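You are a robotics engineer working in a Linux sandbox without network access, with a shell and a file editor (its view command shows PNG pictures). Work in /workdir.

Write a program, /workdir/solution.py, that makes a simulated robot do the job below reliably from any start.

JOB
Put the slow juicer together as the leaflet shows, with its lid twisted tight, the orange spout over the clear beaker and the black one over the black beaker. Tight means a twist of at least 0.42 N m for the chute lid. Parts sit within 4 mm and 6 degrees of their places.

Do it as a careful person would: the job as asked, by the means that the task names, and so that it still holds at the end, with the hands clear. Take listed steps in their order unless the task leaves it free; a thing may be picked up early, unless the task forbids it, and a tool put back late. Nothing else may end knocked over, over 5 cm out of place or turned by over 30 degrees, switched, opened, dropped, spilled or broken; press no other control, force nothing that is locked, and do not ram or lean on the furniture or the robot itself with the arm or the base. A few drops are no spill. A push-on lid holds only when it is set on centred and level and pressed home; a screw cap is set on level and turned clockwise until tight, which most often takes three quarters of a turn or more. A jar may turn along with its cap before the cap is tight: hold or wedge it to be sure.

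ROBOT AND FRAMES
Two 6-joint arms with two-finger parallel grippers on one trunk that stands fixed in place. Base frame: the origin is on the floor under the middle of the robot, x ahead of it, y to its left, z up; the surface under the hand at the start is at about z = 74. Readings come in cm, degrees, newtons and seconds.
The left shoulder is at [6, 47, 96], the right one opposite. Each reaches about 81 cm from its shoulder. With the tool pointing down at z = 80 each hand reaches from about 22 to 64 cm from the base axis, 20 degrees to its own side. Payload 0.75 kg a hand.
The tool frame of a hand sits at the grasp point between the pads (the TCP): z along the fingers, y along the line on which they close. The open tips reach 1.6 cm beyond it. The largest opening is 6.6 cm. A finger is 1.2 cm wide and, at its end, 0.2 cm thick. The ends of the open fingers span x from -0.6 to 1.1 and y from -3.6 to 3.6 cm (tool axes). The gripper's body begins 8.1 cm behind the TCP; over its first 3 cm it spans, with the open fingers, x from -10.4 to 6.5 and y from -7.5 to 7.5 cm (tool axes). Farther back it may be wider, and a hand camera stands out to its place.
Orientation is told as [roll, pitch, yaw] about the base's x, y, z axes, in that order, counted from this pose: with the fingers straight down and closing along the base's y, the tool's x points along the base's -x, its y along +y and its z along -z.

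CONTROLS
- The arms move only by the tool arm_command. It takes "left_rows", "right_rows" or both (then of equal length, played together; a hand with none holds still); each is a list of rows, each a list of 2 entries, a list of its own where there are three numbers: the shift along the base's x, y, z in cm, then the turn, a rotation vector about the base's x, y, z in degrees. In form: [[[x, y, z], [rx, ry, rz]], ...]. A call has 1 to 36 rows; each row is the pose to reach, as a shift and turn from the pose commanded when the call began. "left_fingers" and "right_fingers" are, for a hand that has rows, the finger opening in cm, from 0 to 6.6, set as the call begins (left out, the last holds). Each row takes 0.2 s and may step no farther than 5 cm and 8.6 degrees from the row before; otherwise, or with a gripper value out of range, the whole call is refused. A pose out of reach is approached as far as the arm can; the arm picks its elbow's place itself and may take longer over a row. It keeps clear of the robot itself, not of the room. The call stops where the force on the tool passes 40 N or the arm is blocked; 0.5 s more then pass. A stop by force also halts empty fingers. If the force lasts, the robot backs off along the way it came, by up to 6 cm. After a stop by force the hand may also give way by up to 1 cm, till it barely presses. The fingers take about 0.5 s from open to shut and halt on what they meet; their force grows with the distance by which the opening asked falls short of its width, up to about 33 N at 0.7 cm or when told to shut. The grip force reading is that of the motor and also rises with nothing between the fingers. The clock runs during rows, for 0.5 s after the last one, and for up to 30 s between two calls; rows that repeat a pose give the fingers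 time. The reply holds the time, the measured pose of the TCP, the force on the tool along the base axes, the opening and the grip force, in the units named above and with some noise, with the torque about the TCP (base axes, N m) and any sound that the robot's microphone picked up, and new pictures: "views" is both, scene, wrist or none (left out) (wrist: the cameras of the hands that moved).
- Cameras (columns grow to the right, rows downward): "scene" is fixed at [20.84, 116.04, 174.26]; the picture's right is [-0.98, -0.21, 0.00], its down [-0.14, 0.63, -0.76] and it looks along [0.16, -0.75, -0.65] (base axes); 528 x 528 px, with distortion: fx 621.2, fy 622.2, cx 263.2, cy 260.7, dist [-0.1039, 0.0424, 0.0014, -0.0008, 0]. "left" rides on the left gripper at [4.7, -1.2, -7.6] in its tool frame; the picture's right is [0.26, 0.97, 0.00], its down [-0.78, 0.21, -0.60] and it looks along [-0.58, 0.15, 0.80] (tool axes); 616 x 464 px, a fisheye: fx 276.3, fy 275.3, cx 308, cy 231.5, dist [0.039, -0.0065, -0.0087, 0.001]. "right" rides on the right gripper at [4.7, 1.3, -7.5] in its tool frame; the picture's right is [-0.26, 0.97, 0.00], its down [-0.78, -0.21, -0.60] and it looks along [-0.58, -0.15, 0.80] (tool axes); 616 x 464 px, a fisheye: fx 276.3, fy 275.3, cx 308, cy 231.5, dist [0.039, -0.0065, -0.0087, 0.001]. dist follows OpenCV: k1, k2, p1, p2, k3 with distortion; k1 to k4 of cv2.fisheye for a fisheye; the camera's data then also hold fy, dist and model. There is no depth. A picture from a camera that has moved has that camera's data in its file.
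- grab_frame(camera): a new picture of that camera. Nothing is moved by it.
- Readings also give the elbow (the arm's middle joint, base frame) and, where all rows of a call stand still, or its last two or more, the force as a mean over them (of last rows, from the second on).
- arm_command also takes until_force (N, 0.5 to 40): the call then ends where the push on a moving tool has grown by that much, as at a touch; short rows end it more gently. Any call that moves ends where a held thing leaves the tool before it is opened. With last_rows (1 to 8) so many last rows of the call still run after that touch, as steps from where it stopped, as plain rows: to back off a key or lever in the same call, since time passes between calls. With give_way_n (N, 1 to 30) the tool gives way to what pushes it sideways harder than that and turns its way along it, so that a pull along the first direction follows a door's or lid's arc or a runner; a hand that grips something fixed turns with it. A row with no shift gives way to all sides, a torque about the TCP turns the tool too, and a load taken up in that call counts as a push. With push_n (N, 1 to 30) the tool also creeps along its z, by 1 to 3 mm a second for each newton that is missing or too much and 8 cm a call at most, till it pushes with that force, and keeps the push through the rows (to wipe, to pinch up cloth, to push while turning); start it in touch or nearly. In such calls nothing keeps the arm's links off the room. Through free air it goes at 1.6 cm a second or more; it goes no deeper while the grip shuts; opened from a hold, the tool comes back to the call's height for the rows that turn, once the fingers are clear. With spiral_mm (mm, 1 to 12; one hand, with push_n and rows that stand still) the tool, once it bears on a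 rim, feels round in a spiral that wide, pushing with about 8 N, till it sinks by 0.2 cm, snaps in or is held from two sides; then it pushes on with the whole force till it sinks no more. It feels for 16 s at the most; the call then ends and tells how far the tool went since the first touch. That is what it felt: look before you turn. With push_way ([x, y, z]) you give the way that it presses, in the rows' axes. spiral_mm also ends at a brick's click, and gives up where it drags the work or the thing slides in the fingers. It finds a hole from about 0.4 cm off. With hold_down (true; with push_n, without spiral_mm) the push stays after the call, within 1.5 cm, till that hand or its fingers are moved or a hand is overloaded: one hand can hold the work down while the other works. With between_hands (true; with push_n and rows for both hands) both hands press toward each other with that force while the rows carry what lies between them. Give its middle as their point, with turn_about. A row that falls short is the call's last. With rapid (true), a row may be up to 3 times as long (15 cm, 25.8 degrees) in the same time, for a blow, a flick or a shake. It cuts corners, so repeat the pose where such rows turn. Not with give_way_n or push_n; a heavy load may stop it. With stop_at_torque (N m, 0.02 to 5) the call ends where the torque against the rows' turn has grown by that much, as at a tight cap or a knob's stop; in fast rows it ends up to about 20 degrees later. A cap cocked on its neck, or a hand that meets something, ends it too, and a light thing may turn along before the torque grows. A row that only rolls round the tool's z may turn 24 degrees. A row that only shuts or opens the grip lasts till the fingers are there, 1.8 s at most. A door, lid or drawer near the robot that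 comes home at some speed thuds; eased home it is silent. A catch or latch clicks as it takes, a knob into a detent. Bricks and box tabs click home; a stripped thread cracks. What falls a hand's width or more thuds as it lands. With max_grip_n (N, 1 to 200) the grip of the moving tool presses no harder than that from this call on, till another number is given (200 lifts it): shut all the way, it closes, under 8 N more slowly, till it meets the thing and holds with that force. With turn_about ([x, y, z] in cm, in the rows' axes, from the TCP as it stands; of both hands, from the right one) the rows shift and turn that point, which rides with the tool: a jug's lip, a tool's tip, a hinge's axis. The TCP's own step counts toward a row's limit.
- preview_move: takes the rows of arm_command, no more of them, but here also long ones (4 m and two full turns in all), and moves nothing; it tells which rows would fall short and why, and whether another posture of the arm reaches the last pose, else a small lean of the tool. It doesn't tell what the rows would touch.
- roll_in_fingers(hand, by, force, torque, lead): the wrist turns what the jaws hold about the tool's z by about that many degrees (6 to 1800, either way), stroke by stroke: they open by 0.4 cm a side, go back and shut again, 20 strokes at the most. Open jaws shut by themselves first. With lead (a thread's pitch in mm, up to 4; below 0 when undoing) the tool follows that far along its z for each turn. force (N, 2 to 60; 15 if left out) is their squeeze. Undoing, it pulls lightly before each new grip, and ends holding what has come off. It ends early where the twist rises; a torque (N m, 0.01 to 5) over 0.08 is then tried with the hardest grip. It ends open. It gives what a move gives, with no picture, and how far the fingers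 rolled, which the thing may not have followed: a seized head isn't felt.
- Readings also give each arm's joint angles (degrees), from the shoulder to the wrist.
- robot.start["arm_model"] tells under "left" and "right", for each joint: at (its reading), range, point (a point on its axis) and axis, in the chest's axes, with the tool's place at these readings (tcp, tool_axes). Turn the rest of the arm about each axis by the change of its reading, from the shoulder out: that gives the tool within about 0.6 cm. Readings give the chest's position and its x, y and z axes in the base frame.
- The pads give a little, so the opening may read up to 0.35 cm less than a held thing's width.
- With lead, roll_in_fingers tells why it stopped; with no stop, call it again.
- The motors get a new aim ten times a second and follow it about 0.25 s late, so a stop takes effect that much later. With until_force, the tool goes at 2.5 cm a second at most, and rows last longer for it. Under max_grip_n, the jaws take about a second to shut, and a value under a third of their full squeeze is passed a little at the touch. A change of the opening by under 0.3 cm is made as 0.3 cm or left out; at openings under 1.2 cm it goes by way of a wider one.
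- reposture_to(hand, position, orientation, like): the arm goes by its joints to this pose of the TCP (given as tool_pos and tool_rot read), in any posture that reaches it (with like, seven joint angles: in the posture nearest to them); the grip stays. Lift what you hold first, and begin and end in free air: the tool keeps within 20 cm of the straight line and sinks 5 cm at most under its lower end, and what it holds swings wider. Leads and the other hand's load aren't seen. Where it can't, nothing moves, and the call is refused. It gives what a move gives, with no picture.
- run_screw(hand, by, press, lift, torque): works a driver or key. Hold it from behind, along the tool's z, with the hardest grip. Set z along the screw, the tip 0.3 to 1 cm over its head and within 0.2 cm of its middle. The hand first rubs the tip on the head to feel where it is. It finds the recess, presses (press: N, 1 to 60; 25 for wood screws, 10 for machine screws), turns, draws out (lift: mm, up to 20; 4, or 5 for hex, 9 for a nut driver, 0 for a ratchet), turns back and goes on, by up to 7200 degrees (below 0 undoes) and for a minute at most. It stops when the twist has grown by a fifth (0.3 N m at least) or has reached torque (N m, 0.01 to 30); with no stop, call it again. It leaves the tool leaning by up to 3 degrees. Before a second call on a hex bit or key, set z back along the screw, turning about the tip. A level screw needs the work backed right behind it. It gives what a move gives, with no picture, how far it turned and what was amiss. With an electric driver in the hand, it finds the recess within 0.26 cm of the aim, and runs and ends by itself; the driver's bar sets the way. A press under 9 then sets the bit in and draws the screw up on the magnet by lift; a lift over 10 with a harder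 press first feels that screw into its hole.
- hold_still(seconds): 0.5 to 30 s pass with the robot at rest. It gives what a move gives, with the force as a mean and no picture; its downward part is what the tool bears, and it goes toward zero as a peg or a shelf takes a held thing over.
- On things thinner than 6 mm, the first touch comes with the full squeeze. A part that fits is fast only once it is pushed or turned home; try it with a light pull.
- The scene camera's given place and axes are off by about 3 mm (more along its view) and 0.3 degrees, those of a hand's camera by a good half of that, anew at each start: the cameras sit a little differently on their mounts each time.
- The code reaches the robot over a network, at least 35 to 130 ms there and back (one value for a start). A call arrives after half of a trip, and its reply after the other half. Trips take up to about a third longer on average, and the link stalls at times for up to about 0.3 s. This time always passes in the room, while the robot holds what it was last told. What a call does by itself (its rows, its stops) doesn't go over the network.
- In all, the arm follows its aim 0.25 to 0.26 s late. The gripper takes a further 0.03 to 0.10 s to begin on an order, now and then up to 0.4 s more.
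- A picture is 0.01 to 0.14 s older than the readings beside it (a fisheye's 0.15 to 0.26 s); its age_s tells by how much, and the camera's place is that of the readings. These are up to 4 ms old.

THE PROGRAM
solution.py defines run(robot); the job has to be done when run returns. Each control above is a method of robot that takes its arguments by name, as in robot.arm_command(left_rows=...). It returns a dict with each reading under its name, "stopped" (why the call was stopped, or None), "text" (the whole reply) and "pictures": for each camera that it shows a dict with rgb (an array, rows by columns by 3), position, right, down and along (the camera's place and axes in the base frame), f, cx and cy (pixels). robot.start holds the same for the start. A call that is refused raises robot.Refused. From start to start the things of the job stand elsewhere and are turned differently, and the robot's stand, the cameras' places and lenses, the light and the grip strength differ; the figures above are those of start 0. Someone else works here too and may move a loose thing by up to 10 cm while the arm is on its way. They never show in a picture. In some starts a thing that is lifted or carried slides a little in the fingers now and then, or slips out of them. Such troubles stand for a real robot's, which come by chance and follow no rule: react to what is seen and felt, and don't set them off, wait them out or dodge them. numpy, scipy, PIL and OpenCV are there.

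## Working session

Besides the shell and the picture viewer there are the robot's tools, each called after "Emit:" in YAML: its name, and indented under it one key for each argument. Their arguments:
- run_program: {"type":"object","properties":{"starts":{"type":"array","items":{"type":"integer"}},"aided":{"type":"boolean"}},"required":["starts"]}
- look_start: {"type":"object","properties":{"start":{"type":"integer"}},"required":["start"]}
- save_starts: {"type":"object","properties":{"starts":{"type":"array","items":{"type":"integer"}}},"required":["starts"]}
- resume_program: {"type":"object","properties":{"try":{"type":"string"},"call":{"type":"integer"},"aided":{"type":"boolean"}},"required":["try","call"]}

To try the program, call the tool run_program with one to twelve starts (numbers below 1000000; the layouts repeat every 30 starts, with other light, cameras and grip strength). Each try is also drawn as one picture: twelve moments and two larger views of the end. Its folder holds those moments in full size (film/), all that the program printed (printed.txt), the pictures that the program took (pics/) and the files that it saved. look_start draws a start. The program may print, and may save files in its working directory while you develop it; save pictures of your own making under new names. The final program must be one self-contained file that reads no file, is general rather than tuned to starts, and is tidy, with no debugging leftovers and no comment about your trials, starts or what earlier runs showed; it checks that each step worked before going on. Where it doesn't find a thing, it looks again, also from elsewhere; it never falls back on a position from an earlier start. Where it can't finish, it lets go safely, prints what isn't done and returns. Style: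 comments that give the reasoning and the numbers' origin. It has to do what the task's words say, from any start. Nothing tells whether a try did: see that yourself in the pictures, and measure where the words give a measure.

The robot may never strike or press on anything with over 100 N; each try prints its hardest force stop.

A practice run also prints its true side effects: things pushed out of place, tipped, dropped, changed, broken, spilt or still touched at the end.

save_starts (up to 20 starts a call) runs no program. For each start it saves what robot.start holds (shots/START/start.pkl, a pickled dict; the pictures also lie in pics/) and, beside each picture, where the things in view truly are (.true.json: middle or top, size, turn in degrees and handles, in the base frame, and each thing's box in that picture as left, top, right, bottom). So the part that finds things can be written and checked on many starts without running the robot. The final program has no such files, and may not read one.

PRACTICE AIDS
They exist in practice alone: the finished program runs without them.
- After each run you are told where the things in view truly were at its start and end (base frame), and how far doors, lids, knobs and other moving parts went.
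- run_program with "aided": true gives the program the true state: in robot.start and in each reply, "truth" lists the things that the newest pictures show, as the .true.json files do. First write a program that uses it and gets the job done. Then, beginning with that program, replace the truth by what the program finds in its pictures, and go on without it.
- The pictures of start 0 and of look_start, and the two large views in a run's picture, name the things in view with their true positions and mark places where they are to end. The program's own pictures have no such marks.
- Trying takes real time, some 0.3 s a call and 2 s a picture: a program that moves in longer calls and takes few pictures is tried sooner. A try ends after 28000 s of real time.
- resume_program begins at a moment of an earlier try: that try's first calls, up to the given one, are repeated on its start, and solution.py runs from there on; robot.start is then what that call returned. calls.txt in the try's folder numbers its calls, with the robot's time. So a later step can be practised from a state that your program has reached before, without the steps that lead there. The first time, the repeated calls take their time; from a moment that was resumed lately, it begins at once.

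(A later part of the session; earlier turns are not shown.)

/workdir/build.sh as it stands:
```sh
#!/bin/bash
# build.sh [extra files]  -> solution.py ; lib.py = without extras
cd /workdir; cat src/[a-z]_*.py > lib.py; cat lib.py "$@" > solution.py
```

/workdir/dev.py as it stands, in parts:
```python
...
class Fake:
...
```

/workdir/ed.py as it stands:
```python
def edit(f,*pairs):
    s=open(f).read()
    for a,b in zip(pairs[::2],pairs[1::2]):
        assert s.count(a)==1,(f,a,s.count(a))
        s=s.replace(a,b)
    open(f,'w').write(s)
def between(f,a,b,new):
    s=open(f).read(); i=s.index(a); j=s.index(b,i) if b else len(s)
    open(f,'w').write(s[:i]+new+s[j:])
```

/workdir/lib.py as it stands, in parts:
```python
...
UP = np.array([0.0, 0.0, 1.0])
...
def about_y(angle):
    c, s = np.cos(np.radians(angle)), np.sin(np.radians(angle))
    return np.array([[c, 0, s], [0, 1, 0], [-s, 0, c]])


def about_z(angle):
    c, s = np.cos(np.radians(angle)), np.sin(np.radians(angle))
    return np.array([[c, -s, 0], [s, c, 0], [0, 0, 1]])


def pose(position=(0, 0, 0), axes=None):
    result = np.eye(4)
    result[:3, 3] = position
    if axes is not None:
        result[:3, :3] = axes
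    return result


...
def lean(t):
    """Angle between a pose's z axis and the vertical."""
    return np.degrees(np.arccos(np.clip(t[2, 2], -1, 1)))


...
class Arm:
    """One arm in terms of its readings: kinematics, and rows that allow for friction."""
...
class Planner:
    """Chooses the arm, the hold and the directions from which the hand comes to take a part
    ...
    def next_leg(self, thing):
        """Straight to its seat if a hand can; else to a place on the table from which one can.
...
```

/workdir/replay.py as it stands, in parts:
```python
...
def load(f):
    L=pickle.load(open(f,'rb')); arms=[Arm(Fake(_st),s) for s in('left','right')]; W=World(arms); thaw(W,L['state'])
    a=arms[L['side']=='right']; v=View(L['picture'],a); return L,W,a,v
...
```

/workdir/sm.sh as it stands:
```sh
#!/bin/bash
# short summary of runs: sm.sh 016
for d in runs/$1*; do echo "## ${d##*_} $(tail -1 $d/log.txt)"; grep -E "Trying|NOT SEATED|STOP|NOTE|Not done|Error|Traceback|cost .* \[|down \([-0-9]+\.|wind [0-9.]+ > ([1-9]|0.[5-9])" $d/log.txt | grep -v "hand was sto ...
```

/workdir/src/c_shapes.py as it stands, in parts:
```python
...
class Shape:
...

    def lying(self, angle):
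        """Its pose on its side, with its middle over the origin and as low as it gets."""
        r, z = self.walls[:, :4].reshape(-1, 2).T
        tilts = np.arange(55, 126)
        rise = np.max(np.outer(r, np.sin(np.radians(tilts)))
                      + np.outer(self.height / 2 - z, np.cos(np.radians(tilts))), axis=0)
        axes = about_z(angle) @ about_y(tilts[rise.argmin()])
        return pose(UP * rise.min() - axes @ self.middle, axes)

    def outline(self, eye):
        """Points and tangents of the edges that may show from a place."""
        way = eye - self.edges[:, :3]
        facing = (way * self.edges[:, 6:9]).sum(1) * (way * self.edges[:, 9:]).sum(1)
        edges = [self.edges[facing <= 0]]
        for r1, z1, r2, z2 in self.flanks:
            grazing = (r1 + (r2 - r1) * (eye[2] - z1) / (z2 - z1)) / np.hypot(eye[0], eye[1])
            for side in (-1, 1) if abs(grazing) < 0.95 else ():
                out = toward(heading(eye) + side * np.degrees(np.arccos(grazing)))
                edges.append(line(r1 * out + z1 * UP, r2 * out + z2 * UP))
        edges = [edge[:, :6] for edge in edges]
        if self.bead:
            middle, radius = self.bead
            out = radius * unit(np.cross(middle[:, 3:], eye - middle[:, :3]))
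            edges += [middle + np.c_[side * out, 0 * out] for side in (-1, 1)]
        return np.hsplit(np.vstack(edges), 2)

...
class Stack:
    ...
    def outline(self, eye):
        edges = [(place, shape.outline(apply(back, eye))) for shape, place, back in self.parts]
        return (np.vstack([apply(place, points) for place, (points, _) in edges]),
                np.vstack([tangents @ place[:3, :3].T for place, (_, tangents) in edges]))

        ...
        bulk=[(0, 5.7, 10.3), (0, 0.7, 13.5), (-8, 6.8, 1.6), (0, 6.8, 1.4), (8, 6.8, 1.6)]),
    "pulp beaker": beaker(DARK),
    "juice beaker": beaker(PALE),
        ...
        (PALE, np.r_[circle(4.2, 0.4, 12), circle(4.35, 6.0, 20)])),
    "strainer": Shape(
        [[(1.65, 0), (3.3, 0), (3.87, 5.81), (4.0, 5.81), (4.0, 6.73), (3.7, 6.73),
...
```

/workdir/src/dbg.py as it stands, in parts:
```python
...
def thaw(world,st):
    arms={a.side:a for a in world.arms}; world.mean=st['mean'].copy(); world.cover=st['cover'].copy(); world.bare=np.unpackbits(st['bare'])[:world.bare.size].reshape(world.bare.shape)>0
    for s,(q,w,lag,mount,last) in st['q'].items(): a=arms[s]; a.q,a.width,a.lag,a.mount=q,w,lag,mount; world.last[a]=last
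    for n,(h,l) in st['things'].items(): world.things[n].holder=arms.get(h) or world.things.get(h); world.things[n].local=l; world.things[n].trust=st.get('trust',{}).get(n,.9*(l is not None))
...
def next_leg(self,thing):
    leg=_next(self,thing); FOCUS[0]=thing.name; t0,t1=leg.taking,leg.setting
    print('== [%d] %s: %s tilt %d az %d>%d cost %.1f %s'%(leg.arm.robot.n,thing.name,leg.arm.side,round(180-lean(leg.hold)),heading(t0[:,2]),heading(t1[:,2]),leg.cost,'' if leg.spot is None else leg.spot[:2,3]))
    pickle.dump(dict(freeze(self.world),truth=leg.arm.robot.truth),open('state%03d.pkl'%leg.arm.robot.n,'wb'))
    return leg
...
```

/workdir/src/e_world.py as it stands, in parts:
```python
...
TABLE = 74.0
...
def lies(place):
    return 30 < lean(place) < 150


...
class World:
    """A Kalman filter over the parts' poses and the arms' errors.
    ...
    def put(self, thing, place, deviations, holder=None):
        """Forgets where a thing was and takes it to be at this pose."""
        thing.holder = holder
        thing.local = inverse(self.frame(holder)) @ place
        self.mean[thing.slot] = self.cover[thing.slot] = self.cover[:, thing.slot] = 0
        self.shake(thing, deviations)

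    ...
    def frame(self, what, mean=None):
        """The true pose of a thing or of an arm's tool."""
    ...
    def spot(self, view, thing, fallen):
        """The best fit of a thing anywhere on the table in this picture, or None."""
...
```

```bash
cd /workdir && python - <<'E'
from ed import *
edit('src/e_world.py','    return 30 < lean(place) < 150','    return bool(30 < lean(place) < 150)')
E
./build.sh src/dbg.py src/drop_hook.txt; cat replay.py; ls runs/018*; ./sm.sh 018 130 20
```

```text
from dev import *
import lib
_src=open('src/dbg.py').read(); exec(_src[_src.index('def freeze'):_src.index('def true_foot')])
_st=pickle.load(open('shots/0/start.pkl','rb'))
def load(f):
    L=pickle.load(open(f,'rb')); arms=[Arm(Fake(_st),s) for s in('left','right')]; W=World(arms); thaw(W,L['state'])
    a=arms[L['side']=='right']; v=View(L['picture'],a); return L,W,a,v
def show(f,names=None,crop=True,size=390,S=2):
    L,W,a,v=load(f); ms=[]; lab=f[-7:-4]
    orig=W.match; seen={}
    def match(view,th,*k,**kw): seen[th]=orig(view,th,*k,**kw); return seen[th]
    W.match=match; fits=W.read(v,W.things.get(L.get('asked',L['focus'])))
    for th,m in seen.items():
        if (names and th.name in names) or (not names and (th.name==L['focus'] or (not crop and m.count>10))):
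            m=fits.get(th,m); ms.append(m); lab+=' %s%.0f/%.0f%s'%(th.name[:4],100*m.share,100*m.sharp,'' if th in fits else '!')
    im=draw(v,ms,S=S,crop=crop,pad=25)
    if not crop: im=im.crop((40*S,130*S,576*S,464*S))
    return fit_size(im,size),lab
if __name__=='__main__':
    d=glob.glob('runs/%s*'%sys.argv[1])[0]; out=[]
    for a in sys.argv[2:]:
        n=int(a.rstrip('f')); out.append(show('%s/look%03d.pkl'%(d,n),crop=not a.endswith('f'),size=520 if any(x.endswith('f') for x in sys.argv[2:]) else 380))
    mont([o[0] for o in out],'v/a.png',3 if out[0][0].width>400 else 4,1,labels=[o[1] for o in out])
runs/018_start34:
calls.txt
film
film.png
log.txt
look003.pkl
look006.pkl
look009.pkl
look012.pkl
look016.pkl
look019.pkl
look022.pkl
look025.pkl
look029.pkl
look032.pkl
look042.pkl
look046.pkl
look049.pkl
look059.pkl
look063.pkl
look066.pkl
look077.pkl
look081.pkl
look084.pkl
look096.pkl
look099.pkl
look109.pkl
look112.pkl
look115.pkl
look125.pkl
look129.pkl
look132.pkl
look138.pkl
look141.pkl
look147.pkl
look150.pkl
look160.pkl
look164.pkl
look167.pkl
look177.pkl
moves.pkl
pics
printed.txt
solution.py
state025.pkl
state042.pkl
state059.pkl
state077.pkl
state092.pkl
state109.pkl
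state125.pkl
state135.pkl
state144.pkl
state160.pkl

runs/018_start36:
calls.txt
film
film.png
log.txt
look003.pkl
look006.pkl
look009.pkl
look012.pkl
look016.pkl
look019.pkl
look022.pkl
look025.pkl
look029.pkl
look032.pkl
look043.pkl
look047.pkl
look050.pkl
look058.pkl
look061.pkl
look064.pkl
look069.pkl
look072.pkl
look082.pkl
look086.pkl
look089.pkl
look100.pkl
look103.pkl
look106.pkl
look117.pkl
look120.pkl
look130.pkl
look134.pkl
look137.pkl
look148.pkl
look151.pkl
look154.pkl
look164.pkl
look167.pkl
look170.pkl
look180.pkl
look184.pkl
look187.pkl
moves.pkl
pics
printed.txt
solution.py
state025.pkl
state043.pkl
state061.pkl
state066.pkl
state082.pkl
state100.pkl
state113.pkl
state130.pkl
state148.pkl
state164.pkl
state180.pkl

runs/018_start38:
calls.txt
film
film.png
log.txt
look003.pkl
look006.pkl
look009.pkl
look012.pkl
look016.pkl
look019.pkl
look022.pkl
look025.pkl
look029.pkl
look032.pkl
look042.pkl
look046.pkl
look049.pkl
look059.pkl
look063.pkl
look066.pkl
look077.pkl
look080.pkl
look083.pkl
look093.pkl
look097.pkl
look100.pkl
look110.pkl
look113.pkl
look116.pkl
look126.pkl
look130.pkl
look133.pkl
look143.pkl
look146.pkl
look149.pkl
look159.pkl
look163.pkl
look166.pkl
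look176.pkl
look180.pkl
look183.pkl
look193.pkl
moves.pkl
pics
printed.txt
solution.py
state025.pkl
state042.pkl
state059.pkl
state077.pkl
state093.pkl
state110.pkl
state126.pkl
state143.pkl
state159.pkl
state176.pkl

runs/018_start42:
calls.txt
film
film.png
log.txt
look003.pkl
look006.pkl
look009.pkl
look012.pkl
look016.pkl
look019.pkl
look022.pkl
look025.pkl
look029.pkl
look032.pkl
look042.pkl
look046.pkl
look049.pkl
look059.pkl
look063.pkl
look066.pkl
look075.pkl
look078.pkl
look089.pkl
look092.pkl
look095.pkl
look106.pkl
look110.pkl
look113.pkl
look123.pkl
look126.pkl
look129.pkl
look139.pkl
look143.pkl
look146.pkl
look156.pkl
look160.pkl
look163.pkl
look173.pkl
moves.pkl
pics
printed.txt
solution.py
state025.pkl
state042.pkl
state059.pkl
state072.pkl
state089.pkl
state106.pkl
state123.pkl
state139.pkl
state156.pkl
## start34   [177] t329 look r:base91/86
  [37] NOTE heard thud
  [54] NOTE heard thud
  [72] NOTE heard thud
Traceback (most recent call last):
Traceback (most recent call last):
ValueError: matmul: Input operand 1 does not have enough dimensions (has 0, gufunc core with signature (n?,k),(k,m?)->(n?,m?) requ
  [104] NOTE heard thud
  [120] NOTE heard thud
Traceback (most recent call last):
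ValueError: matmul: Input operand 1 does not have enough dimensions (has 0, gufunc core with signature (n?,k),(k,m?)->(n?,m?) requ
  [133] STOPPED stopped in row 5 (left hand): the force on the tool passed its limit at 50 N (the readings are from after the stop
  [142] STOPPED stopped in row 5 (left hand): the force on the tool passed its limit at 40 N (the readings are from after the stop
  [151] STOPPED stopped in row 5 (left hand): the force on the tool passed its limit at 40 N (the readings are from after the stop
== [160] pusher: right tilt 20 az 89>130 cost 1.8 [29.80 -5.20]
  [172] NOTE heard thud

## start36 <run_path>.Trouble: the right hand can't reach there
  [38] NOTE heard thud
  [53] STOPPED stopped in row 3 (right hand): the held thing left the tool
Traceback (most recent call last):
Traceback (most recent call last):
ValueError: matmul: Input operand 1 does not have enough dimensions (has 0, gufunc core with signature (n?,k),(k,m?)->(n?,m?) requ
  [125] NOTE heard thud
  [143] NOTE heard thud
  [159] NOTE heard thud
  [175] NOTE heard thud
== [180] pusher: right tilt 20 az 40>70 cost 0.9 [37.00  2.60]
Traceback (most recent call last):

## start38   [193] t333 look r:base99/98 push97/92 | rel [-18.85 -41.61   3.86] lean 0.0 err [ 0.05 -0.01 -0.09] truelean 0
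  [54] NOTE heard thud
  [72] NOTE heard thud
  [88] NOTE heard thud
== [93] cage: right tilt 30 az 20>119 cost 1.0 [31.60  2.00]
  [105] NOTE heard thud
  [121] NOTE heard thud
  [154] NOTE heard thud
  [171] NOTE heard thud
== [176] pusher: right tilt 20 az 150>110 cost 1.8 [30.40  0.80]
  [188] NOTE heard thud

## start42   [173] t299 look r:
  [84] NOTE heard thud
  [101] NOTE heard thud
Traceback (most recent call last):
ValueError: matmul: Input operand 1 does not have enough dimensions (has 0, gufunc core with signature (n?,k),(k,m?)->(n?,m?) requ
  [118] NOTE heard thud
Traceback (most recent call last):
ValueError: matmul: Input operand 1 does not have enough dimensions (has 0, gufunc core with signature (n?,k),(k,m?)->(n?,m?) requ
== [156] pusher: right tilt 20 az -70>50 cost 1.4 [31.00  8.60]
  [168] NOTE heard thud
```

```bash
cd /workdir && export OMP_NUM_THREADS=1 OPENBLAS_NUM_THREADS=1 && cat > pl2.py <<'E'
from replay import *
f=sys.argv[1]; st=pickle.load(open(f,'rb'))
arms=[Arm(Fake(_st0:=pickle.load(open('shots/0/start.pkl','rb'))),s) for s in('left','right')]
for name,kind in (('pulp beaker','lying'),('pusher','lying'),('strainer','up'),('strainer','lying'),('auger','lying'),('auger','up'),('pusher','up'),('pulp beaker','up')):
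  for ang in (0,90,180,270) if kind=='lying' else (0,):
    W=World(arms); thaw(W,st); P=Planner(W); th=W.things[name]; p=W.frame(th)[:3,3]*[1,1,0]+UP*TABLE
    W.put(th,pose(p)@(th.shape.lying(ang) if kind=='lying' else th.shape.upended),[.1]*6); t0=time.time()
    leg=P.next_leg(th)
    print(name,kind,ang,p[:2],'cost %.1f'%leg.cost,leg.arm.side,'tilt %.0f'%(180-lean(leg.hold)),'take %.0f set %.0f'%(180-lean(leg.taking),180-lean(leg.setting)),None if leg.spot is None else (leg.spot[:2,3],round(lean(leg.spot))),'%.1fs'%(time.time()-t0))
E
python pl2.py runs/018_start38/state025.pkl
```

```text
pulp beaker lying 0 [50.83 57.48] cost 9.2 left tilt 66 take 31 set 66 None 0.1s
pulp beaker lying 90 [50.83 57.48] cost 3.0 left tilt 45 take 46 set 45 None 0.1s
pulp beaker lying 180 [50.83 57.48] cost 14.5 left tilt 73 take 20 set 73 None 0.2s
pulp beaker lying 270 [50.83 57.48] cost 5.3 left tilt 56 take 35 set 56 None 0.2s
pusher lying 0 [ 28.69 -33.59] cost 3.4 right tilt 45 take 44 set 45 (array([30.40,  0.20]), 0) 0.7s
pusher lying 90 [ 28.69 -33.59] cost 2.2 right tilt 45 take 40 set 45 (array([30.40,  0.20]), 0) 0.7s
pusher lying 180 [ 28.69 -33.59] cost inf left tilt 10 take 75 set 10 None 2.7s
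pusher lying 270 [ 28.69 -33.59] cost 2.8 right tilt 38 take 48 set 38 (array([30.40,  0.20]), 0) 0.7s
strainer up 0 [ 46.80 -19.81] cost 3.3 right tilt 135 take 45 set 55 (array([ 41.20, -24.74]), 83) 10.1s
strainer lying 0 [ 46.80 -19.81] cost 11.0 right tilt 56 take 53 set 56 None 0.2s
strainer lying 90 [ 46.80 -19.81] cost 3.3 right tilt 51 take 48 set 51 None 0.2s
strainer lying 180 [ 46.80 -19.81] cost 3.1 right tilt 45 take 42 set 45 None 0.3s
strainer lying 270 [ 46.80 -19.81] cost 2.5 right tilt 45 take 39 set 45 None 0.3s
auger lying 0 [ 34.32 -10.19] cost inf left tilt 10 take 103 set 10 None 2.4s
auger lying 90 [ 34.32 -10.19] cost inf left tilt 10 take 103 set 10 None 2.4s
auger lying 180 [ 34.32 -10.19] cost inf left tilt 10 take 103 set 10 None 2.5s
auger lying 270 [ 34.32 -10.19] cost inf left tilt 10 take 103 set 10 None 2.4s
auger up 0 [ 34.32 -10.19] cost inf left tilt 10 take 170 set 10 None 2.0s
pusher up 0 [ 28.69 -33.59] cost inf left tilt 10 take 170 set 10 None 2.1s
pulp beaker up 0 [50.83 57.48] cost inf left tilt 20 take 160 set 20 None 1.7s
```

```bash
cd /workdir && export OMP_NUM_THREADS=1 OPENBLAS_NUM_THREADS=1 && python - <<'E'
from ed import *
between('src/c_shapes.py','    def lying(self, angle):','    def outline(self, eye):\n        """Points and tangents of the edges that may','''    def lying(self, angle):
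        """Its pose on its side, borne by the edge of its foot and the ring that stands out most
        from that, with its middle over the origin."""
        r, z = self.walls[:, :4].reshape(-1, 2).T
        foot = r[z == 0].max()
        axes = about_z(angle) @ about_y(90 - np.degrees(np.arctan2(r - foot, z).max()))
        height = foot * axes[0, 2] / np.cos(np.radians(angle) + 1e-9)
        return pose(UP * height - axes @ self.middle * [1, 1, 0], axes)

''')
edit('src/c_shapes.py','height = foot * axes[0, 2] / np.cos(np.radians(angle) + 1e-9)','height = (self.bead[1] if self.bead else 0) - foot * axes[2, 0]')
E
sed -n '/def lying/,/def outline/p' src/c_shapes.py; ./build.sh src/dbg.py src/drop_hook.txt; python pl2.py runs/018_start38/state025.pkl | grep -v "pulp"
```

```text
    def lying(self, angle):
        """Its pose on its side, borne by the edge of its foot and the ring that stands out most
        from that, with its middle over the origin."""
        r, z = self.walls[:, :4].reshape(-1, 2).T
        foot = r[z == 0].max()
        axes = about_z(angle) @ about_y(90 - np.degrees(np.arctan2(r - foot, z).max()))
        height = (self.bead[1] if self.bead else 0) - foot * axes[2, 0]
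        return pose(UP * height - axes @ self.middle * [1, 1, 0], axes)

    def outline(self, eye):
pusher lying 0 [ 28.69 -33.59] cost 3.3 right tilt 45 take 43 set 45 (array([30.40,  0.20]), 0) 0.7s
pusher lying 90 [ 28.69 -33.59] cost 2.2 right tilt 45 take 40 set 45 (array([30.40,  0.20]), 0) 0.7s
pusher lying 180 [ 28.69 -33.59] cost inf left tilt 10 take 75 set 10 None 2.6s
pusher lying 270 [ 28.69 -33.59] cost 2.7 right tilt 38 take 47 set 38 (array([30.40,  0.20]), 0) 0.7s
strainer up 0 [ 46.80 -19.81] cost 3.3 right tilt 135 take 45 set 55 (array([ 41.20, -24.74]), 83) 9.9s
strainer lying 0 [ 46.80 -19.81] cost 11.2 right tilt 56 take 53 set 56 None 0.2s
strainer lying 90 [ 46.80 -19.81] cost 3.3 right tilt 51 take 48 set 51 None 0.2s
strainer lying 180 [ 46.80 -19.81] cost 3.1 right tilt 45 take 42 set 45 None 0.3s
strainer lying 270 [ 46.80 -19.81] cost 2.5 right tilt 45 take 39 set 45 None 0.3s
auger lying 0 [ 34.32 -10.19] cost 6.7 right tilt 66 take 23 set 66 (array([ 31.00, -11.80]), 0) 2.5s
auger lying 90 [ 34.32 -10.19] cost 5.8 left tilt 45 take 44 set 45 None 0.2s
auger lying 180 [ 34.32 -10.19] cost inf left tilt 10 take 79 set 10 None 2.5s
auger lying 270 [ 34.32 -10.19] cost 10.4 right tilt 51 take 39 set 51 None 0.2s
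auger up 0 [ 34.32 -10.19] cost inf left tilt 10 take 170 set 10 None 2.0s
pusher up 0 [ 28.69 -33.59] cost inf left tilt 10 take 170 set 10 None 2.1s
```

Emit:
run_program:
  starts: [31,33,35,37,39,41]
  aided: true

```text
start 31: the program ran to its end; ended at 0 s after 0 calls; force stops 0; side effects: none; picture: runs/020_start31/film.png
truly, at the start (base frame, cm): juice beaker middle [29.0, -25.7, 77.3], turned -127.0 degrees; pulp beaker middle [55.3, 64.7, 77.3], turned 173.0 degrees; shaft seal middle [24.4, 34.2, 74.5], turned 156.0 degrees; juicing chamber middle [44.2, 46.1, 77.7], turned -89.0 degrees; wiper cage middle [28.4, 7.2, 77.2], turned -78.0 degrees; strainer cone middle [63.0, -15.5, 77.4], turned 102.0 degrees; auger middle [44.5, -0.9, 77.8], turned 155.0 degrees; feed funnel middle [57.1, 26.5, 75.7], turned 86.0 degrees; food pusher middle [53.9, 13.0, 77.9], turned 22.0 degrees; chute lid middle [36.2, 64.5, 77.3], turned 55.0 degrees; slow juicer base middle [43.0, 18.0, 80.7], turned -90.0 degrees
truly, at the end (base frame, cm): juice beaker middle [29.0, -25.7, 77.3], turned -127.0 degrees; pulp beaker middle [55.3, 64.7, 77.3], turned 173.0 degrees; shaft seal middle [24.4, 34.2, 74.5], turned 156.0 degrees; juicing chamber middle [44.2, 46.1, 77.7], turned -89.0 degrees; wiper cage middle [28.4, 7.2, 77.2], turned -78.0 degrees; strainer cone middle [63.0, -15.5, 77.4], turned 102.0 degrees; auger middle [44.5, -0.9, 77.8], turned 155.0 degrees; feed funnel middle [57.1, 26.5, 75.7], turned 86.0 degrees; food pusher middle [53.9, 13.0, 77.9], turned 22.0 degrees; chute lid middle [36.2, 64.5, 77.3], turned 55.0 degrees; slow juicer base middle [43.0, 18.0, 80.7], turned -90.0 degrees
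END calls 0 t 0

start 33: the program ran to its end; ended at 21 s after 6 calls; force stops 0; side effects: none; picture: runs/020_start33/film.png
truly, at the start (base frame, cm): juice beaker middle [29.7, -36.1, 77.3], turned -119.0 degrees; pulp beaker middle [47.8, 45.2, 77.3], turned 22.0 degrees; shaft seal middle [58.3, 13.8, 74.5], turned 93.0 degrees; juicing chamber middle [48.7, 27.0, 77.7], turned -90.0 degrees; wiper cage middle [66.9, -13.4, 77.2], turned 83.0 degrees; strainer cone middle [41.0, -42.1, 77.4], turned -85.0 degrees; auger middle [35.6, -5.8, 77.8], turned -102.0 degrees; feed funnel middle [33.4, 32.3, 75.7], turned 151.0 degrees; food pusher middle [52.3, -36.0, 77.9], turned 93.0 degrees; chute lid middle [35.6, 52.2, 77.3], turned -106.0 degrees
truly, at the end (base frame, cm): juice beaker middle [29.7, -36.1, 77.3], turned -119.0 degrees; pulp beaker middle [47.8, 45.2, 77.3], turned 22.0 degrees; shaft seal middle [58.3, 13.8, 74.5], turned 93.0 degrees; juicing chamber middle [48.7, 27.0, 77.7], turned -90.0 degrees; wiper cage middle [66.9, -13.4, 77.2], turned 83.0 degrees; strainer cone middle [41.0, -42.1, 77.4], turned -85.0 degrees; auger middle [35.6, -5.8, 77.8], turned -102.0 degrees; feed funnel middle [33.4, 32.3, 75.7], turned 151.0 degrees; food pusher middle [52.3, -36.0, 77.9], turned 93.0 degrees; chute lid middle [35.6, 52.2, 77.3], turned -106.0 degrees; juicer leaflet middle [75.0, 19.6, 87.3], turned -100.0 degrees; slow juicer base middle [48.0, 3.0, 80.7], turned -90.0 degrees
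END calls 6 t 21

start 35: the program ran to its end; ended at 17 s after 6 calls; force stops 0; side effects: none; picture: runs/020_start35/film.png
truly, at the start (base frame, cm): juice beaker middle [62.2, -34.0, 77.3], turned -143.0 degrees; pulp beaker middle [58.9, 50.4, 77.3], turned -2.0 degrees; shaft seal middle [38.8, 14.2, 74.5], turned -20.0 degrees; juicing chamber middle [56.4, 30.7, 77.7], turned -85.0 degrees; wiper cage middle [38.0, 0.9, 77.2], turned -61.0 degrees; strainer cone middle [49.9, -29.9, 77.4], turned 53.0 degrees; auger middle [55.3, -18.7, 77.8], turned -18.0 degrees; feed funnel middle [42.7, 27.0, 75.7], turned 165.0 degrees; food pusher middle [64.6, -17.4, 77.9], turned -173.0 degrees; chute lid middle [36.6, 45.9, 77.3], turned 6.0 degrees; slow juicer base middle [53.0, 3.0, 80.7], turned -90.0 degrees
truly, at the end (base frame, cm): juice beaker middle [62.2, -34.0, 77.3], turned -143.0 degrees; pulp beaker middle [58.9, 50.4, 77.3], turned -2.0 degrees; shaft seal middle [38.8, 14.2, 74.5], turned -20.0 degrees; juicing chamber middle [56.4, 30.7, 77.7], turned -85.0 degrees; wiper cage middle [38.0, 0.9, 77.2], turned -61.0 degrees; strainer cone middle [49.9, -29.9, 77.4], turned 53.0 degrees; auger middle [55.3, -18.7, 77.8], turned -18.0 degrees; feed funnel middle [42.7, 27.0, 75.7], turned 165.0 degrees; food pusher middle [64.6, -17.4, 77.9], turned -173.0 degrees; chute lid middle [36.6, 45.9, 77.3], turned 6.0 degrees; slow juicer base middle [53.0, 3.0, 80.7], turned -90.0 degrees; juicer leaflet middle [79.2, 16.8, 87.3], turned -106.0 degrees
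END calls 6 t 17

start 37: the program ran to its end; ended at 0 s after 0 calls; force stops 0; side effects: none; picture: runs/020_start37/film.png
truly, at the start (base frame, cm): juice beaker middle [30.8, -30.8, 77.3], turned 161.0 degrees; pulp beaker middle [61.1, 41.6, 77.3], turned -108.0 degrees; shaft seal middle [33.4, 30.8, 74.5], turned -47.0 degrees; juicing chamber middle [55.8, 24.4, 77.7], turned -122.0 degrees; wiper cage middle [48.8, -28.9, 77.2], turned -138.0 degrees; strainer cone middle [67.9, -13.1, 77.4], turned -104.0 degrees; auger middle [41.3, -50.4, 77.8], turned 129.0 degrees; feed funnel middle [32.5, 11.7, 75.7], turned -118.0 degrees; food pusher middle [34.0, -12.4, 77.9], turned 130.0 degrees; chute lid middle [46.4, 46.9, 77.3], turned -138.0 degrees; slow juicer base middle [48.0, -2.0, 80.7], turned -90.0 degrees
truly, at the end (base frame, cm): juice beaker middle [30.8, -30.8, 77.3], turned 161.0 degrees; pulp beaker middle [61.1, 41.6, 77.3], turned -108.0 degrees; shaft seal middle [33.4, 30.8, 74.5], turned -47.0 degrees; juicing chamber middle [55.8, 24.4, 77.7], turned -122.0 degrees; wiper cage middle [48.8, -28.9, 77.2], turned -138.0 degrees; strainer cone middle [67.9, -13.1, 77.4], turned -104.0 degrees; auger middle [41.3, -50.4, 77.8], turned 129.0 degrees; feed funnel middle [32.5, 11.7, 75.7], turned -118.0 degrees; food pusher middle [34.0, -12.4, 77.9], turned 130.0 degrees; chute lid middle [46.4, 46.9, 77.3], turned -138.0 degrees; slow juicer base middle [48.0, -2.0, 80.7], turned -90.0 degrees
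END calls 0 t 0

start 39: the program ran to its end; ended at 32 s after 16 calls; force stops 0; side effects: none; picture: runs/020_start39/film.png
truly, at the start (base frame, cm): juice beaker middle [26.1, -30.3, 77.3], turned 103.0 degrees; pulp beaker middle [54.9, 38.9, 77.3], turned 111.0 degrees; shaft seal middle [30.4, 28.7, 74.5], turned 152.0 degrees; juicing chamber middle [44.0, 23.4, 77.7], turned -99.0 degrees; wiper cage middle [60.6, -17.5, 77.2], turned -46.0 degrees; strainer cone middle [48.4, -36.0, 77.4], turned -57.0 degrees; auger middle [30.6, -46.3, 77.8], turned 55.0 degrees; feed funnel middle [28.6, 13.2, 75.7], turned -127.0 degrees; food pusher middle [30.6, -7.8, 77.9], turned -138.0 degrees; chute lid middle [31.2, 42.2, 77.3], turned -83.0 degrees; slow juicer base middle [43.0, -2.0, 80.7], turned -90.0 degrees
truly, at the end (base frame, cm): juice beaker middle [26.1, -30.3, 77.3], turned 103.0 degrees; pulp beaker middle [54.9, 38.9, 77.3], turned 111.0 degrees; shaft seal middle [30.4, 28.7, 74.5], turned 152.0 degrees; juicing chamber middle [44.0, 23.4, 77.7], turned -99.0 degrees; wiper cage middle [60.6, -17.5, 77.2], turned -46.0 degrees; strainer cone middle [48.4, -36.0, 77.4], turned -57.0 degrees; auger middle [30.6, -46.3, 77.8], turned 55.0 degrees; feed funnel middle [28.6, 13.2, 75.7], turned -127.0 degrees; food pusher middle [30.6, -7.8, 77.9], turned -138.0 degrees; chute lid middle [31.2, 42.2, 77.3], turned -83.0 degrees; slow juicer base middle [43.0, -2.0, 80.7], turned -90.0 degrees
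END calls 16 t 32

start 41: the program ran to its end; ended at 0 s after 0 calls; force stops 0; side effects: none; picture: runs/020_start41/film.png
truly, at the start (base frame, cm): juice beaker middle [33.7, -23.9, 77.3], turned 98.0 degrees; pulp beaker middle [44.8, 66.0, 77.3], turned 65.0 degrees; shaft seal middle [59.4, 59.2, 74.5], turned -70.0 degrees; juicing chamber middle [47.6, 34.7, 77.7], turned 1.0 degrees; wiper cage middle [25.4, 18.5, 77.2], turned 179.0 degrees; strainer cone middle [47.7, -20.3, 77.4], turned -168.0 degrees; auger middle [28.3, -14.4, 77.8], turned 28.0 degrees; feed funnel middle [28.9, 34.7, 75.7], turned -1.0 degrees; food pusher middle [43.8, -6.8, 77.9], turned 63.0 degrees; chute lid middle [30.8, 50.8, 77.3], turned 81.0 degrees; slow juicer base middle [43.0, 13.0, 80.7], turned -90.0 degrees
truly, at the end (base frame, cm): juice beaker middle [33.7, -23.9, 77.3], turned 98.0 degrees; pulp beaker middle [44.8, 66.0, 77.3], turned 65.0 degrees; shaft seal middle [59.4, 59.2, 74.5], turned -70.0 degrees; juicing chamber middle [47.6, 34.7, 77.7], turned 1.0 degrees; wiper cage middle [25.4, 18.5, 77.2], turned 179.0 degrees; strainer cone middle [47.7, -20.3, 77.4], turned -168.0 degrees; auger middle [28.3, -14.4, 77.8], turned 28.0 degrees; feed funnel middle [28.9, 34.7, 75.7], turned -1.0 degrees; food pusher middle [43.8, -6.8, 77.9], turned 63.0 degrees; chute lid middle [30.8, 50.8, 77.3], turned 81.0 degrees; slow juicer base middle [43.0, 13.0, 80.7], turned -90.0 degrees
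END calls 0 t 0
```

```bash
cd /workdir && for s in 31 33; do tail -22 runs/020_start$s/log.txt; done; cat runs/019_start31/log.txt | tail -8
```

```text
    try: _run(spy)
         ~~~~^^^^^
  File "solution.py", line 1924, in run
    job = Job(robot)
  File "solution.py", line 1609, in __init__
    self.world.read(View(robot.start["pictures"][arm.side], arm))
    ~~~~~~~~~~~~~~~^^^^^^^^^^^^^^^^^^^^^^^^^^^^^^^^^^^^^^^^^^^^^^
  File "solution.py", line 1962, in read
    spy=view.arm.robot; st=freeze(self); fits=_read(self,view,focus)
                                              ~~~~~^^^^^^^^^^^^^^^^^
  File "solution.py", line 1147, in read
    if self.adopt(view, thing, found[thing]):
       ~~~~~~~~~~^^^^^^^^^^^^^^^^^^^^^^^^^^^
  File "solution.py", line 1101, in adopt
    axes, height = place[:3, :3], apply(shape.lying(0), shape.middle)[2]
                                        ~~~~~~~~~~~^^^
  File "solution.py", line 397, in lying
    foot = r[z == 0].max()
    return umr_maximum(a, axis, None, out, keepdims, initial, where)
ValueError: zero-size array to reduction operation maximum which has no identity
END calls 0 t 0
             ~~~~~~~~~~~~~^^^^^^^^^^^^^^^
  File "solution.py", line 1622, in look_out
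    hand.look(sought)
    ~~~~~~~~~^^^^^^^^
  File "solution.py", line 1560, in look
    return focus in self.world.read(self.view, focus)
                    ~~~~~~~~~~~~~~~^^^^^^^^^^^^^^^^^^
  File "solution.py", line 1962, in read
    spy=view.arm.robot; st=freeze(self); fits=_read(self,view,focus)
                                              ~~~~~^^^^^^^^^^^^^^^^^
  File "solution.py", line 1147, in read
    if self.adopt(view, thing, found[thing]):
       ~~~~~~~~~~^^^^^^^^^^^^^^^^^^^^^^^^^^^
  File "solution.py", line 1101, in adopt
    axes, height = place[:3, :3], apply(shape.lying(0), shape.middle)[2]
                                        ~~~~~~~~~~~^^^
  File "solution.py", line 397, in lying
    foot = r[z == 0].max()
    return umr_maximum(a, axis, None, out, keepdims, initial, where)
ValueError: zero-size array to reduction operation maximum which has no identity
END calls 6 t 21
  File "solution.py", line 1379, in holds
    for hold in grip.holds(thing.shape, lies(self.world.frame(thing)))]
                ~~~~~~~~~~^^^^^^^^^^^^^^^^^^^^^^^^^^^^^^^^^^^^^^^^^^^^
  File "solution.py", line 1198, in holds
    for tilt in self.tilts + (66, 73) * (lying and not self.wall):
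                             ~~~~~~~~~^~~~~~~~~~~~~~~~~~~~~~~~~~~
TypeError: can't multiply sequence by non-int of type 'numpy.bool'
END calls 25 t 44
```

```bash
cd /workdir && export OMP_NUM_THREADS=1 OPENBLAS_NUM_THREADS=1 && python - <<'E'
from ed import *
edit('src/c_shapes.py','foot = r[z == 0].max()','foot = r[z == z.min()].max()')
E
./build.sh src/dbg.py src/drop_hook.txt; cat surv.py | head -30; time python surv.py 017 | tail -15
```

```text
from replay import *
from replay import _st
def looks(d):
    if glob.glob(d+'/log.pkl'):
        st,log=pickle.load(open(d+'/log.pkl','rb'))
        return st,[(e['side'],e['q'],e['rep']['pictures'][e['side']],{t['name']:t for t in e['rep']['truth']}) for e in log]
    st=pickle.load(open('shots/%s/start.pkl'%d.split('start')[-1],'rb')); Ls=[pickle.load(open(f,'rb')) for f in sorted(glob.glob(d+'/look*.pkl'))[:8]]
    return st,[(L['side'],L['state']['q'][L['side']][0],L['picture'],L['truth']) for L in Ls]
def replay(d,verbose=False):
    st,seq=looks(d); arms=[Arm(Fake(st),s) for s in('left','right')]; W=World(arms); T={}; t0=time.time()
    seq=[(a.side,a.q,st['pictures'][a.side],{}) for a in arms]+seq
    for i,(side,q,pic,tr) in enumerate(seq):
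        T.update(tr); a=arms[side=='right']; a.q=q; v=View(pic,a)
        if verbose:
            ad=W.adopt
            def adopt(view,th,m):
                ok=ad(view,th,m); print('   ',i,th.name,ok,'%.2f (%.2f %.2f shown %.2f)'%(m.likeness(),m.share,m.sharp,m.shown),(W.camera(a)@m.pose)[:3,3]); return ok
            W.adopt=adopt
        fits=W.read(v)
        if verbose: del W.adopt; print(i,' '.join('%s %.2f'%(t.name,m.quality()) for t,m in fits.items()))
    out=''; E=[]
    for n_,th in W.things.items():
        if TN[n_] not in T: out+=' %s:unseen'%n_; continue
        if th.local is None: out+=' %s:MISSING'%n_; continue
        e=W.frame(th)[:2,3]-T[TN[n_]]['centre'][:2]; E.append(np.linalg.norm(e))
        if E[-1]>2.2: out+=' %s:%s'%(n_,e)
        if th.trust<SURE: out+=' %s trust %.2f'%(n_,th.trust)
        if n_ in('chamber','base'): out+=' %s yaw %.0f'%(n_,wrap(heading(W.frame(th)[:,0])-T[TN[n_]]['yaw']))
    print(d[-7:],'mean %.2f'%np.mean(E),'%.0fs'%(time.time()-t0),out,flush=True); return W,T
if __name__=='__main__':Traceback (most recent call last):
  File "/workdir/surv.py", line 32, in <module>
    for d in sorted(glob.glob('runs/%s*'%r.rstrip('v'))): replay(d,verbose=r.endswith('v'))
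                                                          ~~~~~~^^^^^^^^^^^^^^^^^^^^^^^^^^^
  File "/workdir/surv.py", line 10, in replay
    st,seq=looks(d); arms=[Arm(Fake(st),s) for s in('left','right')]; W=World(arms); T={}; t0=time.time()
           ~~~~~^^^
  File "/workdir/surv.py", line 7, in looks
    st=pickle.load(open('shots/%s/start.pkl'%d.split('start')[-1],'rb')); Ls=[pickle.load(open(f,'rb')) for f in sorted(glob.glob(d+'/look*.pkl'))[:8]]
                   ~~~~^^^^^^^^^^^^^^^^^^^^^^^^^^^^^^^^^^^^^^^^^^^^^^^^
FileNotFoundError: [Errno 2] No such file or directory: 'shots/48/start.pkl'

real	0m0.342s
user	0m0.309s
sys	0m0.032s
```

```bash
cd /workdir && export OMP_NUM_THREADS=1 OPENBLAS_NUM_THREADS=1 && time python surv.py 009 | tail -15
```

```text
start30 mean 0.30 15s  base yaw 0 juice beaker trust 0.78 chamber yaw -0 auger trust 0.77
start31 mean 0.43 15s  base yaw -0 chamber yaw -1
start32 mean 1.02 18s  base yaw 0 juice beaker trust 0.78 chamber yaw 0
start33 mean 0.78 15s  base yaw 0 chamber yaw -0
start34 mean 0.20 16s  base yaw -0 chamber yaw -0 auger trust 0.79
start35 mean 0.46 14s  base yaw -0 chamber yaw -1
start36 mean 0.40 13s  base yaw 0 chamber yaw -0
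start37 mean 0.44 15s  base yaw 0 juice beaker trust 0.77 chamber yaw 1 auger trust 0.76
start38 mean 0.34 13s  base yaw 0 chamber yaw 0
start39 mean 0.84 13s  base yaw 0 chamber yaw 0 auger trust 0.79
real	2m27.944s
user	2m27.727s
sys	0m0.271s
```

Emit:
run_program:
  starts: [31,33,35,37,39,41]
  aided: true

```text
start 31: the program ran to its end; ended at 271 s after 169 calls; force stops 0; side effects: none; picture: runs/021_start31/film.png
truly, at the start (base frame, cm): juice beaker middle [29.0, -25.7, 77.3], turned -127.0 degrees; pulp beaker middle [55.3, 64.7, 77.3], turned 173.0 degrees; shaft seal middle [24.4, 34.2, 74.5], turned 156.0 degrees; juicing chamber middle [44.2, 46.1, 77.7], turned -89.0 degrees; wiper cage middle [28.4, 7.2, 77.2], turned -78.0 degrees; strainer cone middle [63.0, -15.5, 77.4], turned 102.0 degrees; auger middle [44.5, -0.9, 77.8], turned 155.0 degrees; feed funnel middle [57.1, 26.5, 75.7], turned 86.0 degrees; food pusher middle [53.9, 13.0, 77.9], turned 22.0 degrees; chute lid middle [36.2, 64.5, 77.3], turned 55.0 degrees; slow juicer base middle [43.0, 18.0, 80.7], turned -90.0 degrees
truly, at the end (base frame, cm): juice beaker middle [29.0, -25.7, 77.3], turned -127.0 degrees; pulp beaker middle [27.3, 20.5, 77.3], turned -89.0 degrees; shaft seal middle [24.4, 34.2, 74.5], turned 156.0 degrees; juicing chamber middle [44.2, 46.1, 77.7], turned -89.0 degrees; wiper cage middle [28.4, 7.2, 77.2], turned -78.0 degrees; strainer cone middle [63.0, -15.5, 77.4], turned 102.0 degrees; auger middle [44.5, -0.9, 77.8], turned 155.0 degrees; feed funnel middle [57.1, 26.5, 75.7], turned 86.0 degrees; food pusher middle [53.9, 13.0, 77.9], turned 22.0 degrees; chute lid middle [36.2, 64.5, 77.3], turned 55.0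 degrees; long post middle [48.0, -75.5, 81.7], turned -90.0 degrees; long post middle [48.0, -80.5, 81.7], turned -90.0 degrees
END calls 169 t 271

start 33: the program ran to its end; ended at 580 s after 329 calls; force stops 0; side effects: slow juice cup is still touched; picture: runs/021_start33/film.png
truly, at the start (base frame, cm): juice beaker middle [29.7, -36.1, 77.3], turned -119.0 degrees; pulp beaker middle [47.8, 45.2, 77.3], turned 22.0 degrees; shaft seal middle [58.3, 13.8, 74.5], turned 93.0 degrees; juicing chamber middle [48.7, 27.0, 77.7], turned -90.0 degrees; wiper cage middle [66.9, -13.4, 77.2], turned 83.0 degrees; strainer cone middle [41.0, -42.1, 77.4], turned -85.0 degrees; auger middle [35.6, -5.8, 77.8], turned -102.0 degrees; feed funnel middle [33.4, 32.3, 75.7], turned 151.0 degrees; food pusher middle [52.3, -36.0, 77.9], turned 93.0 degrees; chute lid middle [35.6, 52.2, 77.3], turned -106.0 degrees
truly, at the end (base frame, cm): juice beaker middle [21.6, -32.6, 76.6], turned -81.0 degrees; pulp beaker middle [48.0, 12.1, 78.5], turned 164.0 degrees; shaft seal middle [58.3, 13.8, 74.5], turned 93.0 degrees; juicing chamber middle [48.7, 27.0, 77.7], turned -90.0 degrees; wiper cage middle [66.9, -13.4, 77.2], turned 83.0 degrees; strainer cone middle [41.0, -42.1, 77.4], turned -85.0 degrees; auger middle [35.6, -5.8, 77.8], turned -102.0 degrees; feed funnel middle [33.4, 32.3, 75.7], turned 151.0 degrees; food pusher middle [52.3, -36.0, 77.9], turned 93.0 degrees; chute lid middle [35.6, 52.2, 77.3], turned -106.0 degrees
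END calls 329 t 580

start 35: the program ran to its end; ended at 1488 s after 873 calls; force stops 0; side effects: slow auger is still touched; picture: runs/021_start35/film.png
truly, at the start (base frame, cm): juice beaker middle [62.2, -34.0, 77.3], turned -143.0 degrees; pulp beaker middle [58.9, 50.4, 77.3], turned -2.0 degrees; shaft seal middle [38.8, 14.2, 74.5], turned -20.0 degrees; juicing chamber middle [56.4, 30.7, 77.7], turned -85.0 degrees; wiper cage middle [38.0, 0.9, 77.2], turned -61.0 degrees; strainer cone middle [49.9, -29.9, 77.4], turned 53.0 degrees; auger middle [55.3, -18.7, 77.8], turned -18.0 degrees; feed funnel middle [42.7, 27.0, 75.7], turned 165.0 degrees; food pusher middle [64.6, -17.4, 77.9], turned -173.0 degrees; chute lid middle [36.6, 45.9, 77.3], turned 6.0 degrees; slow juicer base middle [53.0, 3.0, 80.7], turned -90.0 degrees
truly, at the end (base frame, cm): juice beaker middle [53.1, -6.1, 78.5], turned -92.0 degrees; pulp beaker middle [53.1, 12.1, 78.5], turned -133.0 degrees; shaft seal middle [52.9, 3.0, 84.0], turned 91.0 degrees; juicing chamber middle [52.9, 3.1, 87.2], turned -89.0 degrees; wiper cage middle [52.8, 3.1, 87.1], turned -117.0 degrees; strainer cone middle [52.8, 3.0, 87.3], turned 154.0 degrees; auger middle [17.4, -2.1, 7.3], turned 164.0 degrees; feed funnel middle [42.7, 27.0, 75.7], turned 165.0 degrees; food pusher middle [64.6, -17.4, 77.9], turned -173.0 degrees; chute lid middle [36.6, 45.9, 77.3], turned 6.0 degrees
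END calls 873 t 1488

start 37: the program ran to its end; ended at 154 s after 87 calls; force stops 0; side effects: none; picture: runs/021_start37/film.png
truly, at the start (base frame, cm): juice beaker middle [30.8, -30.8, 77.3], turned 161.0 degrees; pulp beaker middle [61.1, 41.6, 77.3], turned -108.0 degrees; shaft seal middle [33.4, 30.8, 74.5], turned -47.0 degrees; juicing chamber middle [55.8, 24.4, 77.7], turned -122.0 degrees; wiper cage middle [48.8, -28.9, 77.2], turned -138.0 degrees; strainer cone middle [67.9, -13.1, 77.4], turned -104.0 degrees; auger middle [41.3, -50.4, 77.8], turned 129.0 degrees; feed funnel middle [32.5, 11.7, 75.7], turned -118.0 degrees; food pusher middle [34.0, -12.4, 77.9], turned 130.0 degrees; chute lid middle [46.4, 46.9, 77.3], turned -138.0 degrees; slow juicer base middle [48.0, -2.0, 80.7], turned -90.0 degrees
truly, at the end (base frame, cm): juice beaker middle [30.8, -30.8, 77.3], turned 161.0 degrees; pulp beaker middle [60.1, 40.3, 77.3], turned -108.0 degrees; shaft seal middle [33.4, 30.8, 74.5], turned -47.0 degrees; juicing chamber middle [55.8, 24.4, 77.7], turned -122.0 degrees; wiper cage middle [48.8, -28.9, 77.2], turned -138.0 degrees; strainer cone middle [67.9, -13.1, 77.4], turned -104.0 degrees; auger middle [41.3, -50.4, 77.8], turned 129.0 degrees; feed funnel middle [32.5, 11.7, 75.7], turned -118.0 degrees; food pusher middle [34.0, -12.4, 77.9], turned 130.0 degrees; chute lid middle [46.4, 46.9, 77.3], turned -138.0 degrees
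END calls 87 t 154

start 39: the program ran to its end; ended at 147 s after 92 calls; force stops 0; side effects: none; picture: runs/021_start39/film.png
truly, at the start (base frame, cm): juice beaker middle [26.1, -30.3, 77.3], turned 103.0 degrees; pulp beaker middle [54.9, 38.9, 77.3], turned 111.0 degrees; shaft seal middle [30.4, 28.7, 74.5], turned 152.0 degrees; juicing chamber middle [44.0, 23.4, 77.7], turned -99.0 degrees; wiper cage middle [60.6, -17.5, 77.2], turned -46.0 degrees; strainer cone middle [48.4, -36.0, 77.4], turned -57.0 degrees; auger middle [30.6, -46.3, 77.8], turned 55.0 degrees; feed funnel middle [28.6, 13.2, 75.7], turned -127.0 degrees; food pusher middle [30.6, -7.8, 77.9], turned -138.0 degrees; chute lid middle [31.2, 42.2, 77.3], turned -83.0 degrees; slow juicer base middle [43.0, -2.0, 80.7], turned -90.0 degrees
truly, at the end (base frame, cm): juice beaker middle [26.1, -30.3, 77.3], turned 103.0 degrees; pulp beaker middle [55.0, 37.5, 77.3], turned 110.0 degrees; shaft seal middle [30.4, 28.7, 74.5], turned 152.0 degrees; juicing chamber middle [44.0, 23.4, 77.7], turned -99.0 degrees; wiper cage middle [60.6, -17.5, 77.2], turned -46.0 degrees; strainer cone middle [48.4, -36.0, 77.4], turned -57.0 degrees; auger middle [30.6, -46.3, 77.8], turned 55.0 degrees; feed funnel middle [28.6, 13.2, 75.7], turned -127.0 degrees; food pusher middle [30.6, -7.8, 77.9], turned -138.0 degrees; chute lid middle [31.2, 42.2, 77.3], turned -83.0 degrees
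END calls 92 t 147

start 41: the program ran to its end; ended at 181 s after 96 calls; force stops 0; side effects: none; picture: runs/021_start41/film.png
truly, at the start (base frame, cm): juice beaker middle [33.7, -23.9, 77.3], turned 98.0 degrees; pulp beaker middle [44.8, 66.0, 77.3], turned 65.0 degrees; shaft seal middle [59.4, 59.2, 74.5], turned -70.0 degrees; juicing chamber middle [47.6, 34.7, 77.7], turned 1.0 degrees; wiper cage middle [25.4, 18.5, 77.2], turned 179.0 degrees; strainer cone middle [47.7, -20.3, 77.4], turned -168.0 degrees; auger middle [28.3, -14.4, 77.8], turned 28.0 degrees; feed funnel middle [28.9, 34.7, 75.7], turned -1.0 degrees; food pusher middle [43.8, -6.8, 77.9], turned 63.0 degrees; chute lid middle [30.8, 50.8, 77.3], turned 81.0 degrees; slow juicer base middle [43.0, 13.0, 80.7], turned -90.0 degrees
truly, at the end (base frame, cm): juice beaker middle [33.7, -23.9, 77.3], turned 98.0 degrees; pulp beaker middle [45.6, 63.2, 77.3], turned 66.0 degrees; shaft seal middle [59.4, 59.2, 74.5], turned -70.0 degrees; juicing chamber middle [47.6, 34.7, 77.7], turned 1.0 degrees; wiper cage middle [25.4, 18.5, 77.2], turned 179.0 degrees; strainer cone middle [47.7, -20.3, 77.4], turned -168.0 degrees; auger middle [28.3, -14.4, 77.8], turned 28.0 degrees; feed funnel middle [28.9, 34.7, 75.7], turned -1.0 degrees; food pusher middle [43.8, -6.8, 77.9], turned 63.0 degrees; chute lid middle [30.8, 50.8, 77.3], turned 81.0 degrees; long post middle [48.0, -80.5, 81.7], turned -90.0 degrees
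END calls 96 t 181
```

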